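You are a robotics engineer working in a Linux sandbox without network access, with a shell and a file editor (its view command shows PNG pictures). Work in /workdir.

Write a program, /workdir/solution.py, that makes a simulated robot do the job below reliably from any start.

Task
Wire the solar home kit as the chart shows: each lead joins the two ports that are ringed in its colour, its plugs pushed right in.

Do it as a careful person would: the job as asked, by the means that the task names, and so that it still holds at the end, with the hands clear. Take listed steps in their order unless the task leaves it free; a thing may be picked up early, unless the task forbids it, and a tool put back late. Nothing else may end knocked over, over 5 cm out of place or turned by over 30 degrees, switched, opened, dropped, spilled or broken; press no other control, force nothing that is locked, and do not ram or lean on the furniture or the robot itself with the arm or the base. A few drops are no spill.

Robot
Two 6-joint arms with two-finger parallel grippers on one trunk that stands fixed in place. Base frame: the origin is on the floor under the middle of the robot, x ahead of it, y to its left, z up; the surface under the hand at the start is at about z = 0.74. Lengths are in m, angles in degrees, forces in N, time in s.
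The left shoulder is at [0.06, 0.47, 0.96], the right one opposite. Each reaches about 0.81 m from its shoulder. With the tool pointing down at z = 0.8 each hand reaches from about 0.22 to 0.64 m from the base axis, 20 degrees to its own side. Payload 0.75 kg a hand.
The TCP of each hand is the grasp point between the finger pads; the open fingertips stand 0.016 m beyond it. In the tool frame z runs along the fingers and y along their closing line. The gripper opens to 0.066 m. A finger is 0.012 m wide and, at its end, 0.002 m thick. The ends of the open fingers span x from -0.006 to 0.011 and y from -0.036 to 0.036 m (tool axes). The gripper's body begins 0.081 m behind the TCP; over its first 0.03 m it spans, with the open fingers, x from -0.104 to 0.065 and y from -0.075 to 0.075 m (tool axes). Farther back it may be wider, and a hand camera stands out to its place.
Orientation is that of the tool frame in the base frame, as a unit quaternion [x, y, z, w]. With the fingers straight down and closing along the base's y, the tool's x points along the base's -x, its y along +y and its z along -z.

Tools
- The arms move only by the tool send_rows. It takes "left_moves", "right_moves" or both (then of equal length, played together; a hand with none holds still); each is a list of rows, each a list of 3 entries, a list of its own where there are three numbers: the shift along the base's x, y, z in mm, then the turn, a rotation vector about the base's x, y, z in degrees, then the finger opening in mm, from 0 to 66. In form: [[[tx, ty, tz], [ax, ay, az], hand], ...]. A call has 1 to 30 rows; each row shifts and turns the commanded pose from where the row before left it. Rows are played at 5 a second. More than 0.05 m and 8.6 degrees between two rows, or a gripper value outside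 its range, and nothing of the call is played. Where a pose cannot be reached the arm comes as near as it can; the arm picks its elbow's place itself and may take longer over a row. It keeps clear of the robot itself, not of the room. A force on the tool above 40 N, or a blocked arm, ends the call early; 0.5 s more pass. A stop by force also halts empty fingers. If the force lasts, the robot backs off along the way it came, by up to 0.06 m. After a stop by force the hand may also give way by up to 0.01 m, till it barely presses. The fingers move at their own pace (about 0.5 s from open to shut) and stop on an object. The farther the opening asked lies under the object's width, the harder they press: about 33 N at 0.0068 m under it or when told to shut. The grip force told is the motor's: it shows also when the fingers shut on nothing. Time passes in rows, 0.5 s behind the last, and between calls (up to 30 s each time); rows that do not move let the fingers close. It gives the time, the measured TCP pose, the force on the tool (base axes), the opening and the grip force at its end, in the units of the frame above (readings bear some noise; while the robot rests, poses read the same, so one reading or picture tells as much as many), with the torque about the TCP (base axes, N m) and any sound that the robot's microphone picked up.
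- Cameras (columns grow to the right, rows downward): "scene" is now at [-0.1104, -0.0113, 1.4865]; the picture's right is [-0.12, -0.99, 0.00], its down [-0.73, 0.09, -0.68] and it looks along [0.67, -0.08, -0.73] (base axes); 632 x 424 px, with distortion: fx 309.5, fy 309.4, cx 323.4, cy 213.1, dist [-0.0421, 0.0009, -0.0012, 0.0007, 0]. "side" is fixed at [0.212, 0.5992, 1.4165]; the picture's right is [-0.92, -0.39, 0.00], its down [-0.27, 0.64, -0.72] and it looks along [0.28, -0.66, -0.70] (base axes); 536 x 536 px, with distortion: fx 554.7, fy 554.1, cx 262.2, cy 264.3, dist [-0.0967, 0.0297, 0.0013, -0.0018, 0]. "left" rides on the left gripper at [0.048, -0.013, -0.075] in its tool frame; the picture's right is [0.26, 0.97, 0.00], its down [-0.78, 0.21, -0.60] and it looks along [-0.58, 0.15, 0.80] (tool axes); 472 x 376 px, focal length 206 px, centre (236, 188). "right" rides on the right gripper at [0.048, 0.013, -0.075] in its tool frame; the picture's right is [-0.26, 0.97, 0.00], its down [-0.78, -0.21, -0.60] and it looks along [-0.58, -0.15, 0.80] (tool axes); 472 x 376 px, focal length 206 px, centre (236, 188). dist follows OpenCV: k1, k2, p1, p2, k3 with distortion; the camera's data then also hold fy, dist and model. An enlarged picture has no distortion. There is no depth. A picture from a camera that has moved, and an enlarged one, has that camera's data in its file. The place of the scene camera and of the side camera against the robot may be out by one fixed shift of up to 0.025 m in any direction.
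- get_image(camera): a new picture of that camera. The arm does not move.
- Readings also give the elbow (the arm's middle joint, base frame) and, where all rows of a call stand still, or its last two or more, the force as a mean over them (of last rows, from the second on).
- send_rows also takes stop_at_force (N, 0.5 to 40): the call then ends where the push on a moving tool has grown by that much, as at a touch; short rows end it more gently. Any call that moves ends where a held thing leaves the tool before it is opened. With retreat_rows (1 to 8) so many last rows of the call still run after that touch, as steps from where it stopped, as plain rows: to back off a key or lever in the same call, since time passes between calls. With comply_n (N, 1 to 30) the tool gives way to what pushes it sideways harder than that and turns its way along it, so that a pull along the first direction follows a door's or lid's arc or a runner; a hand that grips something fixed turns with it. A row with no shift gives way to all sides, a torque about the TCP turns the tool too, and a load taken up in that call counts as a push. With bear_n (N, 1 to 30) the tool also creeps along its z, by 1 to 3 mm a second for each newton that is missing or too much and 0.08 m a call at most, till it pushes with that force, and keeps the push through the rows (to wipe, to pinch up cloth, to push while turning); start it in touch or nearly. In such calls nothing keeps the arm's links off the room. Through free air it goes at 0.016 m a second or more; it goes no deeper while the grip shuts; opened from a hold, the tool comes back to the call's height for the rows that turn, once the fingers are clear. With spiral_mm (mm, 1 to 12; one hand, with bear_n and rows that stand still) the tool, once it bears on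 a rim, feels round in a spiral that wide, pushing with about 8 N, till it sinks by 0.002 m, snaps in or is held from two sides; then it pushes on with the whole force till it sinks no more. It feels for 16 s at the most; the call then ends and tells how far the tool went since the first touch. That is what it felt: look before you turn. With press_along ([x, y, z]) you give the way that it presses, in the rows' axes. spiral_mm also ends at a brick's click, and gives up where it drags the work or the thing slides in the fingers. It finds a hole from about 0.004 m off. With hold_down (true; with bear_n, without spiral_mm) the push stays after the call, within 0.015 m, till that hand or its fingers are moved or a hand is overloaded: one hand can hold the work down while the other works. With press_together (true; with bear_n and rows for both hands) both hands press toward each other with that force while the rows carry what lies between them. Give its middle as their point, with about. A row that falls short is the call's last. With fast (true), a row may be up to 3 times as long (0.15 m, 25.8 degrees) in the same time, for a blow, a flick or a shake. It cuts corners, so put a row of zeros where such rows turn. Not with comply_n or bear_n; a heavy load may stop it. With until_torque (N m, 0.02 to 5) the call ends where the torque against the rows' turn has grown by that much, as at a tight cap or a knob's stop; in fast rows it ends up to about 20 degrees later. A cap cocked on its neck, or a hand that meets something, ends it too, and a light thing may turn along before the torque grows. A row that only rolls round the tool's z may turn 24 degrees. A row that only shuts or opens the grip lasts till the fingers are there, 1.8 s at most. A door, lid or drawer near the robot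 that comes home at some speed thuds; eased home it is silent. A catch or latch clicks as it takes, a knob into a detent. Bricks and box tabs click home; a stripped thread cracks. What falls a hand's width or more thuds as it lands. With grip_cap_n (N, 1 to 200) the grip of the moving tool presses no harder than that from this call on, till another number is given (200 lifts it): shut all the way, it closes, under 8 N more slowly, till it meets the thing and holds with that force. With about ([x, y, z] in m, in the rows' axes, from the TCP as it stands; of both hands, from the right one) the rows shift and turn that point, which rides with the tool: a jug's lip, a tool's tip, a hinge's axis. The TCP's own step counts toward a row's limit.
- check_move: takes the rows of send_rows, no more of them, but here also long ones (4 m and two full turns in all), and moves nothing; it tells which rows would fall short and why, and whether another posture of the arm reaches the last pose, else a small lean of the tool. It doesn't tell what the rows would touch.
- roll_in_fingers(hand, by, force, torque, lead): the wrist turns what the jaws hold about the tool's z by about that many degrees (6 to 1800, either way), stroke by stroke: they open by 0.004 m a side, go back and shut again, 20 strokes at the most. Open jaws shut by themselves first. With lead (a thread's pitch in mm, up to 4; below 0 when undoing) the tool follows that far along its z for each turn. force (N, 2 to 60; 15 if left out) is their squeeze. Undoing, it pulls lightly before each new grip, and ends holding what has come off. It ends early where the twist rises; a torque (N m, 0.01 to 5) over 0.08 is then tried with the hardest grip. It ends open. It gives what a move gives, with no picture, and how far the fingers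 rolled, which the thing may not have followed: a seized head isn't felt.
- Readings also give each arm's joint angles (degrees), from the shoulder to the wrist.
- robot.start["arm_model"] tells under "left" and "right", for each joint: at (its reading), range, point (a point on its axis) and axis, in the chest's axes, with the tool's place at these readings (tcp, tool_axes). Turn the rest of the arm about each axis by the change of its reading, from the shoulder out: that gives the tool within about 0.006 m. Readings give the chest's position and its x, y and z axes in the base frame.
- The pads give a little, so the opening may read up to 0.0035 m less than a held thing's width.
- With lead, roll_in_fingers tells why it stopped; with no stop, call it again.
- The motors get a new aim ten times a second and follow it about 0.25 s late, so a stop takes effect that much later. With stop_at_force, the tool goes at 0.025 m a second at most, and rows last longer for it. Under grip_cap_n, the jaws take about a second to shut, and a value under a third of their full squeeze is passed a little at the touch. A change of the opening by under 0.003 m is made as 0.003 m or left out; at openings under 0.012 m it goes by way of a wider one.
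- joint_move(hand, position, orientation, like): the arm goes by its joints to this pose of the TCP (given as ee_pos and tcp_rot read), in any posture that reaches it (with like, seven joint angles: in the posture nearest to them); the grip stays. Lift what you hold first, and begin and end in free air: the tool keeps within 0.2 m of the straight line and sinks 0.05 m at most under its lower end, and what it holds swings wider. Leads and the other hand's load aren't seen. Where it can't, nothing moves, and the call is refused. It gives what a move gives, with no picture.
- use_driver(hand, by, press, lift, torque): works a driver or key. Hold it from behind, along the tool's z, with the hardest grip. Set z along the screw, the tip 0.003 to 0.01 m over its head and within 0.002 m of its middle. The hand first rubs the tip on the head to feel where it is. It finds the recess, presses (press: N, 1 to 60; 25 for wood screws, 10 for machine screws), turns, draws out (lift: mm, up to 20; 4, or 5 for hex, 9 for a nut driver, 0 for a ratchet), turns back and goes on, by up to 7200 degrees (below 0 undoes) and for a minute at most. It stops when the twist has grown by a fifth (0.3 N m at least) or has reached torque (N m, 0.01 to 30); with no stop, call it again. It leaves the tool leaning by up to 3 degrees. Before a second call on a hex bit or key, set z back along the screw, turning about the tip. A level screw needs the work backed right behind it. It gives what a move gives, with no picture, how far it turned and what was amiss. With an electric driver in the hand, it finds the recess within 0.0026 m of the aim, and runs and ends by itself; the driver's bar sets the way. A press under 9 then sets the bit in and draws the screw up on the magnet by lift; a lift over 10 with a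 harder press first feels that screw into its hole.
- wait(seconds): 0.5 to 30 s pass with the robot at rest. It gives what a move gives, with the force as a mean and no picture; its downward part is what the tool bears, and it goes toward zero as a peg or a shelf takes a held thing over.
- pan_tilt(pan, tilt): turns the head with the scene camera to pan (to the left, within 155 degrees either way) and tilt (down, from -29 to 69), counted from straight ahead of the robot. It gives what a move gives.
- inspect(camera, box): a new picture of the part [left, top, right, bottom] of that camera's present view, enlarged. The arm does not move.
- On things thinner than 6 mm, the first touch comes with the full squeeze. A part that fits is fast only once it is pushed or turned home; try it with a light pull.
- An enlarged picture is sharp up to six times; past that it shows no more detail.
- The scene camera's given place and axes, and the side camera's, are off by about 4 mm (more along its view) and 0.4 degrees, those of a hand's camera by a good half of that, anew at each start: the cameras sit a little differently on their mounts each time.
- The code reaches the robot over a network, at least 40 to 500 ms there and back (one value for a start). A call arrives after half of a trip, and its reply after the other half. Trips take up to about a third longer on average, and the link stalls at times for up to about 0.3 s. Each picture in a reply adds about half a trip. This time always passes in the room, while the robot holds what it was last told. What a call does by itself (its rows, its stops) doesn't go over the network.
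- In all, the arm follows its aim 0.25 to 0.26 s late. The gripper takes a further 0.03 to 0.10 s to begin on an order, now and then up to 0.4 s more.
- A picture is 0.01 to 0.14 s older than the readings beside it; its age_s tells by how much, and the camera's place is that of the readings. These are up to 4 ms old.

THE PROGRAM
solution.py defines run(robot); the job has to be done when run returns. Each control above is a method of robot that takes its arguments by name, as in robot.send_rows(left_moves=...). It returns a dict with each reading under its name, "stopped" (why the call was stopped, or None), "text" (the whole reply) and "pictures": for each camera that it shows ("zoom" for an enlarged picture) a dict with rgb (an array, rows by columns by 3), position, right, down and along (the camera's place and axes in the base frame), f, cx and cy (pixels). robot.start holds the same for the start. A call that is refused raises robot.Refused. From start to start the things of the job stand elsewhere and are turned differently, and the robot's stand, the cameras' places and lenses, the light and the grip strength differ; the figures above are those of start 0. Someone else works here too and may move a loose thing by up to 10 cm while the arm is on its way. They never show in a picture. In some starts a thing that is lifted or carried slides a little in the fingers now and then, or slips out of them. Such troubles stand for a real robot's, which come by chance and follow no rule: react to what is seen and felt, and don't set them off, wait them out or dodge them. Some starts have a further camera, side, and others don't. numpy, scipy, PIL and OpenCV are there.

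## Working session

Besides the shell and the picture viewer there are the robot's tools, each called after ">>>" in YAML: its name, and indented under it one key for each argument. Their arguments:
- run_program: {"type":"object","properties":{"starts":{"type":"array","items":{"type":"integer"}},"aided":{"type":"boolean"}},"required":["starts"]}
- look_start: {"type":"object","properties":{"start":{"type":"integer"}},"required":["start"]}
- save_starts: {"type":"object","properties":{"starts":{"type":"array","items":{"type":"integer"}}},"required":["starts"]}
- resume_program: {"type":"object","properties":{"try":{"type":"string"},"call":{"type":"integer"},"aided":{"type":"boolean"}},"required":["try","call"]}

Start 0 reads:
time_s: 0.0
left_ee_pos: [0.3308, 0.1236, 1.0332]
left_tcp_rot: [0.001, 1.0, 0.006, -0.004]
left_contact_force: [-0.3, 0.2, -0.1]
left_moment: [0.0, -0.01, 0.01]
left_opening: 0.066
left_grasp_force: 0.2
left_joint angles: [52.0, 16.6, 0.0, 73.0, 0.0, 91.4, 51.8]
left_elbow: [0.1481, 0.3581, 1.2301]
right_ee_pos: [0.2737, -0.0913, 1.0847]
right_tcp_rot: [-0.003, 1.0, -0.007, -0.003]
right_contact_force: [-0.6, 0.7, 0.5]
right_moment: [0.02, 0.03, -0.02]
right_opening: 0.066
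right_grasp_force: 0.1
right_joint angles: [60.6, 16.6, 0.0, 63.0, 0.0, 101.3, 60.3]
right_elbow: [0.1298, -0.346, 1.2308]
chest position: [0.0001, -0.0, 0.96]
chest axes: [[1.0, 0.0004, 0.0], [-0.0004, 1.0, 0.0], [0.0, 0.0, 1.0]]
head pan, tilt: [-6.7, 47.3]
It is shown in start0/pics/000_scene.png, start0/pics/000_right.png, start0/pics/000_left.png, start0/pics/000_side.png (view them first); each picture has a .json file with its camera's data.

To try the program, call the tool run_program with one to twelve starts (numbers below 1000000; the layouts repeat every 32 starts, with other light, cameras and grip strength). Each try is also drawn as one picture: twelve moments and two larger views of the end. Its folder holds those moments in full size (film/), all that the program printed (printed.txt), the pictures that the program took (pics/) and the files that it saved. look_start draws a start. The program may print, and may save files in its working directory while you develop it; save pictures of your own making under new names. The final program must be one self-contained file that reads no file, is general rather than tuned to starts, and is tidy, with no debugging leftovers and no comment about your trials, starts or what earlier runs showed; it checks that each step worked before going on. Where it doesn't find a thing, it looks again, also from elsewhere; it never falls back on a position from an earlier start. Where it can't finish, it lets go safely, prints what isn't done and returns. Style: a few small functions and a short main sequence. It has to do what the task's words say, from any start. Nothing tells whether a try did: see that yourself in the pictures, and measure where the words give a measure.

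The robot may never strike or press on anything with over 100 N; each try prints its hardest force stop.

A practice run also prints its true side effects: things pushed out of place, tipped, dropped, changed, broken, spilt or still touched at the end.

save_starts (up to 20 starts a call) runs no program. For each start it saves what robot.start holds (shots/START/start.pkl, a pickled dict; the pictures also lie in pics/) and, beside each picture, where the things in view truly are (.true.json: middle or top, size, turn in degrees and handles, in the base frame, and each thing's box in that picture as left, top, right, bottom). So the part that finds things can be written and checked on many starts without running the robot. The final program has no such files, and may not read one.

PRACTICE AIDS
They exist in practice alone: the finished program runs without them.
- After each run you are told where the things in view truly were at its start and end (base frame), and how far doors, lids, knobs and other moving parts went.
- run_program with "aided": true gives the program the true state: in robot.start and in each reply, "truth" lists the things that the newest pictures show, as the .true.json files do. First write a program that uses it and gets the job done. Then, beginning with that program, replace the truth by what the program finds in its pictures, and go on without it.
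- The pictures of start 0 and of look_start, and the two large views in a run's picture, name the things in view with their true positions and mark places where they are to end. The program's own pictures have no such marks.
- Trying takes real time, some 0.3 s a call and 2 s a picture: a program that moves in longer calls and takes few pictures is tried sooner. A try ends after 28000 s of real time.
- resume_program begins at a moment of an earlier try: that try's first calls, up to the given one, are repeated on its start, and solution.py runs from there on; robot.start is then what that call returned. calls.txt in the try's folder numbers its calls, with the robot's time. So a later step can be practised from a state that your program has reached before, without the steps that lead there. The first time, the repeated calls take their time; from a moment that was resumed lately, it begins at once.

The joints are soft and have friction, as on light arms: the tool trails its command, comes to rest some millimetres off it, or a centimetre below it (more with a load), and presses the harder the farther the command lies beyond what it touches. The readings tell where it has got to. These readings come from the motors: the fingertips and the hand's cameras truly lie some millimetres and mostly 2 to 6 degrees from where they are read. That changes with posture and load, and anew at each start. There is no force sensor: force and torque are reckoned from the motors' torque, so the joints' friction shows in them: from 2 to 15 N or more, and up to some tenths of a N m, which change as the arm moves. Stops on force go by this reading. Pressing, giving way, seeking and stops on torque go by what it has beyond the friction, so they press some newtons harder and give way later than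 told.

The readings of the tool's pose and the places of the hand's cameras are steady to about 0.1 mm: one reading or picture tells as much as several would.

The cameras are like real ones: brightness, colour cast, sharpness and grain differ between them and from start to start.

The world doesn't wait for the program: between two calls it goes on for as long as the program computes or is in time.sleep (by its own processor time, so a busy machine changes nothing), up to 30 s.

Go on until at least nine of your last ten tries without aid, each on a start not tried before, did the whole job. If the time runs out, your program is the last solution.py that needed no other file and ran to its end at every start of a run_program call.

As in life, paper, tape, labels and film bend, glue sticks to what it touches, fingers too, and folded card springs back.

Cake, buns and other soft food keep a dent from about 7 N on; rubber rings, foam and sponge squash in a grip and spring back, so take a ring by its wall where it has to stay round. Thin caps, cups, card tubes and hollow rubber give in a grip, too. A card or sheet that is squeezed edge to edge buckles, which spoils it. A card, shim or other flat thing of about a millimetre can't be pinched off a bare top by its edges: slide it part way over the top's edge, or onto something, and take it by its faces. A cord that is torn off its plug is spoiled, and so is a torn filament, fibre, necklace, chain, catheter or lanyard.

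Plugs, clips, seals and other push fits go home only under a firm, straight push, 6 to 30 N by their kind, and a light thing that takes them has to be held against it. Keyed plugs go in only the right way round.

```bash
cd /workdir; ls -laR . | head -60; nproc; free -g; python3 -V
```

```text
.:
total 16
drwxr-xr-x  4 agent agent 4096 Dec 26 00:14 .
drwxr-xr-x 22 root  root  4096 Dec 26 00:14 ..
drwxr-xr-x  2 agent agent 4096 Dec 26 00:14 pics
drwxr-xr-x  3 agent agent 4096 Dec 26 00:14 start0

./pics:
total 8
drwxr-xr-x 2 agent agent 4096 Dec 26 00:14 .
drwxr-xr-x 4 agent agent 4096 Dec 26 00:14 ..

./start0:
total 12
drwxr-xr-x 3 agent agent 4096 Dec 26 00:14 .
drwxr-xr-x 4 agent agent 4096 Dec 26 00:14 ..
drwxr-xr-x 2 agent agent 4096 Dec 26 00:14 pics

./start0/pics:
total 1460
drwxr-xr-x 2 agent agent   4096 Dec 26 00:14 .
drwxr-xr-x 3 agent agent   4096 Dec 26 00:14 ..
-rw-r--r-- 1 agent agent    197 Jan  1  1970 000_left.json
-rw-r--r-- 1 agent agent 294272 Jan  1  1970 000_left.png
-rw-r--r-- 1 agent agent    198 Jan  1  1970 000_right.json
-rw-r--r-- 1 agent agent 306403 Jan  1  1970 000_right.png
-rw-r--r-- 1 agent agent    278 Jan  1  1970 000_scene.json
-rw-r--r-- 1 agent agent 384612 Jan  1  1970 000_scene.png
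-rw-r--r-- 1 agent agent    277 Jan  1  1970 000_side.json
-rw-r--r-- 1 agent agent 480843 Jan  1  1970 000_side.png
2
               total        used        free      shared  buff/cache   available
Mem:               3           0           3           0           0           3
Swap:              0           0           0
Python 3.13.15
```

View /workdir/start0/pics/000_scene.png

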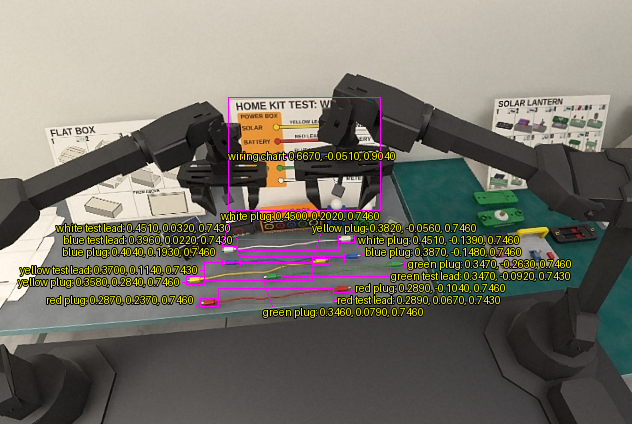

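View /workdir/start0/pics/000_right.png

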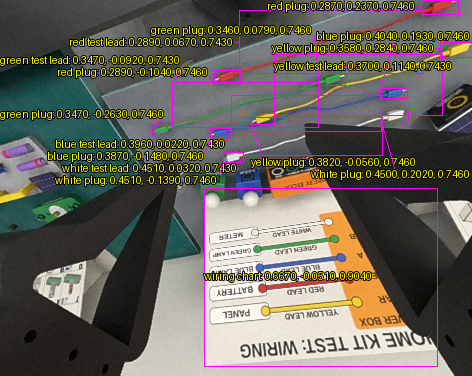

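View /workdir/start0/pics/000_left.png

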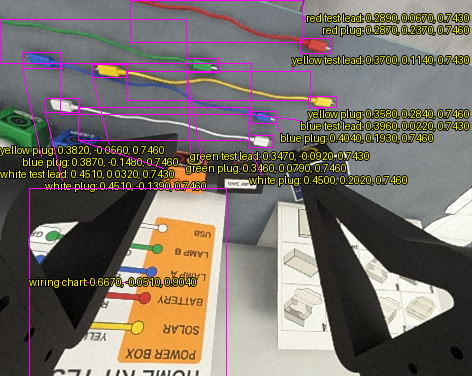

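View /workdir/start0/pics/000_side.png

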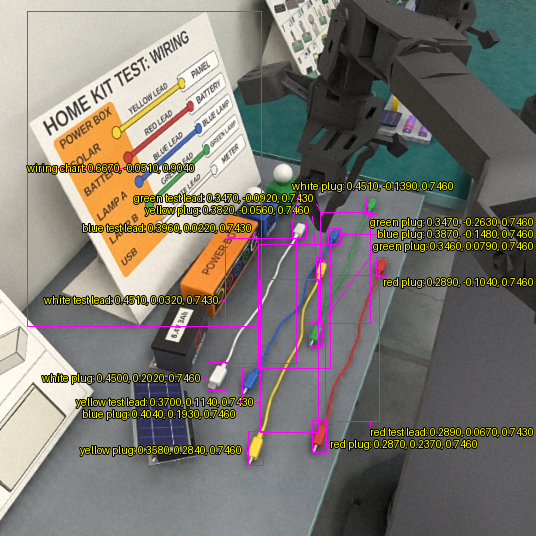

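>>> save_starts:
  starts: [0,1,2,3,4,5,6,7,8,9,10,11,12,13,14,15]

```text
shots/0: start.pkl, pics/000_scene.true.json, pics/000_right.true.json, pics/000_left.true.json, pics/000_side.true.json
shots/1: start.pkl, pics/000_scene.true.json, pics/000_right.true.json, pics/000_left.true.json, pics/000_side.true.json
shots/2: start.pkl, pics/000_scene.true.json, pics/000_right.true.json, pics/000_left.true.json, pics/000_side.true.json
shots/3: start.pkl, pics/000_scene.true.json, pics/000_right.true.json, pics/000_left.true.json, pics/000_side.true.json
shots/4: start.pkl, pics/000_scene.true.json, pics/000_right.true.json, pics/000_left.true.json, pics/000_side.true.json
shots/5: start.pkl, pics/000_scene.true.json, pics/000_right.true.json, pics/000_left.true.json, pics/000_side.true.json
shots/6: start.pkl, pics/000_scene.true.json, pics/000_right.true.json, pics/000_left.true.json, pics/000_side.true.json
shots/7: start.pkl, pics/000_scene.true.json, pics/000_right.true.json, pics/000_left.true.json, pics/000_side.true.json
shots/8: start.pkl, pics/000_scene.true.json, pics/000_right.true.json, pics/000_left.true.json, pics/000_side.true.json
shots/9: start.pkl, pics/000_scene.true.json, pics/000_right.true.json, pics/000_left.true.json, pics/000_side.true.json
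shots/10: start.pkl, pics/000_scene.true.json, pics/000_right.true.json, pics/000_left.true.json, pics/000_side.true.json
shots/11: start.pkl, pics/000_scene.true.json, pics/000_right.true.json, pics/000_left.true.json, pics/000_side.true.json
shots/12: start.pkl, pics/000_scene.true.json, pics/000_right.true.json, pics/000_left.true.json, pics/000_side.true.json
shots/13: start.pkl, pics/000_scene.true.json, pics/000_right.true.json, pics/000_left.true.json, pics/000_side.true.json
shots/14: start.pkl, pics/000_scene.true.json, pics/000_right.true.json, pics/000_left.true.json, pics/000_side.true.json
shots/15: start.pkl, pics/000_scene.true.json, pics/000_right.true.json, pics/000_left.true.json, pics/000_side.true.json
```

```bash
cd /workdir; cat start0/pics/*.json; pip list 2>/dev/null
```

```text
{"position": [0.2834, 0.1099, 1.1079], "right": [-0.2524, 0.9675, 0.0144], "down": [0.7827, 0.1954, 0.5909], "along": [0.5689, 0.1603, -0.8066], "f": 206.2, "cx": 236.0, "cy": 188.0, "age_s": 0.03}{"position": [0.2269, -0.0773, 1.161], "right": [0.2525, 0.9675, -0.0149], "down": [0.7813, -0.1948, 0.593], "along": [0.5708, -0.1614, -0.805], "f": 206.2, "cx": 236.0, "cy": 188.0, "age_s": 0.038}{"position": [-0.1104, -0.0113, 1.4865], "right": [-0.1161, -0.9932, 0.0], "down": [-0.73, 0.0853, -0.6781], "along": [0.6736, -0.0787, -0.7349], "f": 309.5, "cx": 323.4, "cy": 213.1, "fy": 309.4, "dist": [-0.0421, 0.0009, -0.0012, 0.0007, 0], "model": "radial", "age_s": 0.051}{"position": [0.212, 0.5992, 1.4165], "right": [-0.9223, -0.3865, 0.0], "down": [-0.2693, 0.6426, -0.7173], "along": [0.2772, -0.6616, -0.6968], "f": 554.7, "cx": 262.2, "cy": 264.3, "fy": 554.1, "dist": [-0.0967, 0.0297, 0.0013, -0.0018, 0], "model": "radial", "age_s": 0.051}
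```

>>> save_starts:
  starts: [16,17,18,19,20,21,22,23,24,25,26,27,28,29,30,31]

```text
shots/16: start.pkl, pics/000_scene.true.json, pics/000_right.true.json, pics/000_left.true.json, pics/000_side.true.json
shots/17: start.pkl, pics/000_scene.true.json, pics/000_right.true.json, pics/000_left.true.json, pics/000_side.true.json
shots/18: start.pkl, pics/000_scene.true.json, pics/000_right.true.json, pics/000_left.true.json, pics/000_side.true.json
shots/19: start.pkl, pics/000_scene.true.json, pics/000_right.true.json, pics/000_left.true.json, pics/000_side.true.json
shots/20: start.pkl, pics/000_scene.true.json, pics/000_right.true.json, pics/000_left.true.json, pics/000_side.true.json
shots/21: start.pkl, pics/000_scene.true.json, pics/000_right.true.json, pics/000_left.true.json, pics/000_side.true.json
shots/22: start.pkl, pics/000_scene.true.json, pics/000_right.true.json, pics/000_left.true.json, pics/000_side.true.json
shots/23: start.pkl, pics/000_scene.true.json, pics/000_right.true.json, pics/000_left.true.json, pics/000_side.true.json
shots/24: start.pkl, pics/000_scene.true.json, pics/000_right.true.json, pics/000_left.true.json, pics/000_side.true.json
shots/25: start.pkl, pics/000_scene.true.json, pics/000_right.true.json, pics/000_left.true.json, pics/000_side.true.json
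shots/26: start.pkl, pics/000_scene.true.json, pics/000_right.true.json, pics/000_left.true.json, pics/000_side.true.json
shots/27: start.pkl, pics/000_scene.true.json, pics/000_right.true.json, pics/000_left.true.json, pics/000_side.true.json
shots/28: start.pkl, pics/000_scene.true.json, pics/000_right.true.json, pics/000_left.true.json, pics/000_side.true.json
shots/29: start.pkl, pics/000_scene.true.json, pics/000_right.true.json, pics/000_left.true.json, pics/000_side.true.json
shots/30: start.pkl, pics/000_scene.true.json, pics/000_right.true.json, pics/000_left.true.json, pics/000_side.true.json
shots/31: start.pkl, pics/000_scene.true.json, pics/000_right.true.json, pics/000_left.true.json, pics/000_side.true.json
```

```bash
cd /workdir; ls shots/0/pics; cat shots/0/pics/000_side.true.json; echo; python3 -c "
import pickle
d=pickle.load(open('shots/0/start.pkl','rb'))
for k,v in d.items():
    if k=='pictures':
        for c,p in v.items(): print(c,{kk:(vv.shape if kk=='rgb' else vv) for kk,vv in p.items()})
    else: print(k,repr(v))
import numpy,scipy,cv2,PIL
print(numpy.__version__,scipy.__version__,cv2.__version__,PIL.__version__)
"; ls /usr/local/lib/python3.13/site-packages
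```

```text
000_left.json
000_left.png
000_left.true.json
000_right.json
000_right.png
000_right.true.json
000_scene.json
000_scene.png
000_scene.true.json
000_side.json
000_side.png
000_side.true.json
{"time_s": 0.0, "things": [{"name": "yellow test lead", "centre": [0.37, 0.114, 0.743], "corners": [[0.359, 0.263, 0.746], [0.38, -0.035, 0.746], [0.38, -0.035, 0.746], [0.359, 0.263, 0.746]], "top_z": 0.746, "box": [260, 279, 318, 432]}, {"name": "yellow plug", "centre": [0.358, 0.284, 0.746], "size": [0.013, 0.012, 0.048], "yaw": 4.0, "tilt": 90, "foot_top_z": [0.74, 0.752], "box": [248, 431, 263, 465]}, {"name": "yellow plug", "centre": [0.382, -0.056, 0.746], "size": [0.013, 0.012, 0.048], "yaw": -176.0, "tilt": 90, "foot_top_z": [0.74, 0.752], "box": [316, 260, 327, 281]}, {"name": "red test lead", "centre": [0.289, 0.067, 0.743], "corners": [[0.287, 0.216, 0.746], [0.289, -0.082, 0.746], [0.289, -0.082, 0.746], [0.287, 0.216, 0.746]], "top_z": 0.746, "box": [325, 275, 379, 421]}, {"name": "red plug", "centre": [0.287, 0.237, 0.746], "size": [0.013, 0.012, 0.048], "yaw": 0.0, "tilt": 90, "foot_top_z": [0.74, 0.752], "box": [312, 420, 326, 452]}, {"name": "red plug", "centre": [0.289, -0.104, 0.746], "size": [0.013, 0.012, 0.048], "yaw": -180.0, "tilt": 90, "foot_top_z": [0.74, 0.752], "box": [376, 257, 387, 276]}, {"name": "blue test lead", "centre": [0.396, 0.022, 0.743], "corners": [[0.388, -0.127, 0.746], [0.388, -0.127, 0.746], [0.403, 0.171, 0.746], [0.403, 0.171, 0.746]], "top_z": 0.746, "box": [258, 244, 330, 368]}, {"name": "blue plug", "centre": [0.404, 0.193, 0.746], "size": [0.013, 0.012, 0.048], "yaw": -3.0, "tilt": 90, "foot_top_z": [0.74, 0.752], "box": [242, 367, 260, 395]}, {"name": "blue plug", "centre": [0.387, -0.148, 0.746], "size": [0.013, 0.012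, 0.048], "yaw": 177.0, "tilt": 90, "foot_top_z": [0.74, 0.752], "box": [328, 228, 340, 244]}, {"name": "green test lead", "centre": [0.347, -0.092, 0.743], "corners": [[0.346, 0.057, 0.746], [0.347, -0.241, 0.746], [0.347, -0.241, 0.746], [0.346, 0.057, 0.746]], "top_z": 0.746, "box": [320, 212, 370, 323]}, {"name": "green plug", "centre": [0.346, 0.079, 0.746], "size": [0.013, 0.012, 0.048], "yaw": 0.0, "tilt": 90, "foot_top_z": [0.74, 0.752], "box": [309, 322, 322, 346]}, {"name": "green plug", "centre": [0.347, -0.263, 0.746], "size": [0.013, 0.012, 0.048], "yaw": -180.0, "tilt": 90, "foot_top_z": [0.74, 0.752], "box": [366, 197, 377, 214]}, {"name": "white test lead", "centre": [0.451, 0.032, 0.743], "corners": [[0.45, 0.181, 0.746], [0.451, -0.117, 0.746], [0.451, -0.117, 0.746], [0.45, 0.181, 0.746]], "top_z": 0.746, "box": [225, 238, 296, 363]}, {"name": "white plug", "centre": [0.45, 0.202, 0.746], "size": [0.016, 0.012, 0.047], "yaw": 0.0, "tilt": 90, "foot_top_z": [0.74, 0.752], "box": [207, 362, 227, 390]}, {"name": "white plug", "centre": [0.451, -0.139, 0.746], "size": [0.016, 0.012, 0.047], "yaw": -180.0, "tilt": 90, "foot_top_z": [0.74, 0.752], "box": [292, 221, 306, 238]}, {"name": "wiring chart", "centre": [0.667, -0.051, 0.904], "size": [0.42, 0.158, 0.328], "yaw": -94.0, "tilt": 0, "foot_top_z": [0.74, 1.068], "box": [27, 11, 261, 326]}]}
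stopped None
text 'time_s: 0.0\nleft_ee_pos: [0.3308, 0.1236, 1.0332]\nleft_tcp_rot: [0.001, 1.0, 0.006, -0.004]\nleft_contact_force: [-0.3, 0.2, -0.1]\nleft_moment: [0.0, -0.01, 0.01]\nleft_opening: 0.066\nleft_grasp_force: 0.2\nleft_joint angles: [52.0, 16.6, 0.0, 73.0, 0.0, 91.4, 51.8]\nleft_elbow: [0.1481, 0.3581, 1.2301]\nright_ee_pos: [0.2737, -0.0913, 1.0847]\nright_tcp_rot: [-0.003, 1.0, -0.007, -0.003]\nright_contact_force: [-0.6, 0.7, 0.5]\nright_moment: [0.02, 0.03, -0.02]\nright_opening: 0.066\nright_grasp_force: 0.1\nright_joint angles: [60.6, 16.6, 0.0, 63.0, 0.0, 101.3, 60.3]\nright_elbow: [0.1298, -0.346, 1.2308]\nchest position: [0.0001, -0.0, 0.96]\nchest axes: [[1.0, 0.0004, 0.0], [-0.0004, 1.0, 0.0], [0.0, 0.0, 1.0]]\nhead pan, tilt: [-6.7, 47.3]'
time_s 0.0
left_ee_pos [0.3308, 0.1236, 1.0332]
left_tcp_rot [0.001, 1.0, 0.006, -0.004]
left_contact_force [-0.3, 0.2, -0.1]
left_moment [0.0, -0.01, 0.01]
left_opening 0.066
left_grasp_force 0.2
left_joint angles [52.0, 16.6, 0.0, 73.0, 0.0, 91.4, 51.8]
left_elbow [0.1481, 0.3581, 1.2301]
right_ee_pos [0.2737, -0.0913, 1.0847]
right_tcp_rot [-0.003, 1.0, -0.007, -0.003]
right_contact_force [-0.6, 0.7, 0.5]
right_moment [0.02, 0.03, -0.02]
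right_opening 0.066
right_grasp_force 0.1
right_joint angles [60.6, 16.6, 0.0, 63.0, 0.0, 101.3, 60.3]
right_elbow [0.1298, -0.346, 1.2308]
chest position [0.0001, -0.0, 0.96]
chest axes [[1.0, 0.0004, 0.0], [-0.0004, 1.0, 0.0], [0.0, 0.0, 1.0]]
head pan, tilt [-6.7, 47.3]
scene {'position': array([-0.1104, -0.0113,  1.4865]), 'right': array([-0.1161, -0.9932,  0.    ]), 'down': array([-0.73  ,  0.0853, -0.6781]), 'along': array([ 0.6736, -0.0787, -0.7349]), 'f': 309.5, 'cx': 323.4, 'cy': 213.1, 'fy': 309.4, 'dist': array([-0.0421,  0.0009, -0.0012,  0.0007,  0.    ]), 'model': 'radial', 'age_s': 0.051, 'rgb': (424, 632, 3)}
right {'position': array([ 0.2269, -0.0773,  1.161 ]), 'right': array([ 0.2525,  0.9675, -0.0149]), 'down': array([ 0.7813, -0.1948,  0.593 ]), 'along': array([ 0.5708, -0.1614, -0.805 ]), 'f': 206.2, 'cx': 236.0, 'cy': 188.0, 'age_s': 0.038, 'rgb': (376, 472, 3)}
left {'position': array([0.2834, 0.1099, 1.1079]), 'right': array([-0.2524,  0.9675,  0.0144]), 'down': array([0.7827, 0.1954, 0.5909]), 'along': array([ 0.5689,  0.1603, -0.8066]), 'f': 206.2, 'cx': 236.0, 'cy': 188.0, 'age_s': 0.03, 'rgb': (376, 472, 3)}
side {'position': array([0.212 , 0.5992, 1.4165]), 'right': array([-0.9223, -0.3865,  0.    ]), 'down': array([-0.2693,  0.6426, -0.7173]), 'along': array([ 0.2772, -0.6616, -0.6968]), 'f': 554.7, 'cx': 262.2, 'cy': 264.3, 'fy': 554.1, 'dist': array([-0.0967,  0.0297,  0.0013, -0.0018,  0.    ]), 'model': 'radial', 'age_s': 0.051, 'rgb': (536, 536, 3)}
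arm_model {'left': {'at': [51.99, 16.6, 0.0, 72.95, 0.03, 91.36, 51.79], 'range': [[-175.0, 175.0], [-104.0, 70.0], [0.0, 0.0], [2.0, 178.0], [-175.0, 175.0], [-105.0, 126.0], [-175.0, 175.0]], 'point': [[0.06, 0.47, -0.048], [0.06, 0.47, 0.0], [0.06, 0.47, 0.0], [0.1479, 0.3575, 0.2705], [0.2711, 0.1999, 0.272], [0.3326, 0.1211, 0.2728], [0.3316, 0.1224, 0.1681]], 'axis': [[0.0, 0.0, -1.0], [0.7879, 0.6158, 0.0], [0.0, 0.0, 0.0], [0.7879, 0.6158, 0.0], [-0.6157, 0.7879, -0.0078], [0.7879, 0.6158, -0.0006], [0.0102, -0.0122, 0.9999]], 'slides': [False, False, False, False, False, False, False], 'tcp': [0.3307, 0.1236, 0.0731], 'tool_axes': [[-1.0, 0.0027, 0.0095], [0.0028, 0.9999, 0.0121], [-0.0095, 0.0122, -0.9999]]}, 'right': {'at': [60.55, 16.59, 0.0, 63.03, 0.01, 101.25, 60.28], 'range': [[-175.0, 175.0], [-104.0, 70.0], [0.0, 0.0], [2.0, 178.0], [-175.0, 175.0], [-105.0, 126.0], [-175.0, 175.0]], 'point': [[0.06, -0.47, -0.048], [0.06, -0.47, 0.0], [0.06, -0.47, 0.0], [0.1302, -0.3457, 0.2705], [0.2269, -0.1744, 0.3065], [0.2752, -0.0887, 0.3246], [0.2744, -0.0901, 0.2198]], 'axis': [[0.0, 0.0, 1.0], [-0.8708, 0.4916, 0.0], [0.0, 0.0, 0.0], [-0.8708, 0.4916, 0.0], [0.4836, 0.8566, 0.1802], [-0.8708, 0.4916, 0.0001], [-0.0076, -0.0132, -0.9999]], 'slides': [False, False, False, False, False, False, False], 'tcp': [0.2738, -0.0914, 0.1248], 'tool_axes': [[-1.0, -0.004, 0.0069], [-0.0041, 0.9999, -0.0132], [-0.0068, -0.0132, -0.9999]]}}
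```

```bash
cd /workdir; mkdir -p v; cat > mont.py <<'EOF'
import sys,cv2,numpy as np
def mont(ims,cols,path,scale=1):
    h=max(i.shape[0] for i in ims); w=max(i.shape[1] for i in ims)
    rows=(len(ims)+cols-1)//cols
    M=np.zeros((rows*h,cols*w,3),np.uint8)
    for k,i in enumerate(ims):
        M[k//cols*h:k//cols*h+i.shape[0],k%cols*w:k%cols*w+i.shape[1]]=i
    if scale!=1: M=cv2.resize(M,None,fx=scale,fy=scale,interpolation=cv2.INTER_CUBIC if scale>1 else cv2.INTER_AREA)
    cv2.imwrite(path,M)
if __name__=='__main__':
    out=sys.argv[1]; cols=int(sys.argv[2]); sc=float(sys.argv[3])
    ims=[]
    for p in sys.argv[4:]:
        i=cv2.imread(p); cv2.putText(i,p.split('/')[-1][:-4],(3,12),0,.45,(255,0,255),1); ims.append(i)
    mont(ims,cols,out,sc)
EOF
python3 -c "
from mont import *
import os
for a in range(0,32,16):
    ims=[]
    for s in range(a,a+16):
        p=f'shots/{s}/pics/000_side.png'
        i=cv2.imread(p) if os.path.exists(p) else np.zeros((536,536,3),np.uint8)
        cv2.putText(i,str(s),(5,25),0,.9,(255,0,255),2); ims.append(i)
    mont(ims,4,f'v/side{a}.png',0.9)
ims=[]
for s in range(9):
    i=cv2.imread(f'shots/{s}/pics/000_scene.png'); ims.append(i)
mont(ims,3,'v/scene0.png')
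"
```

```text
(no output)
```

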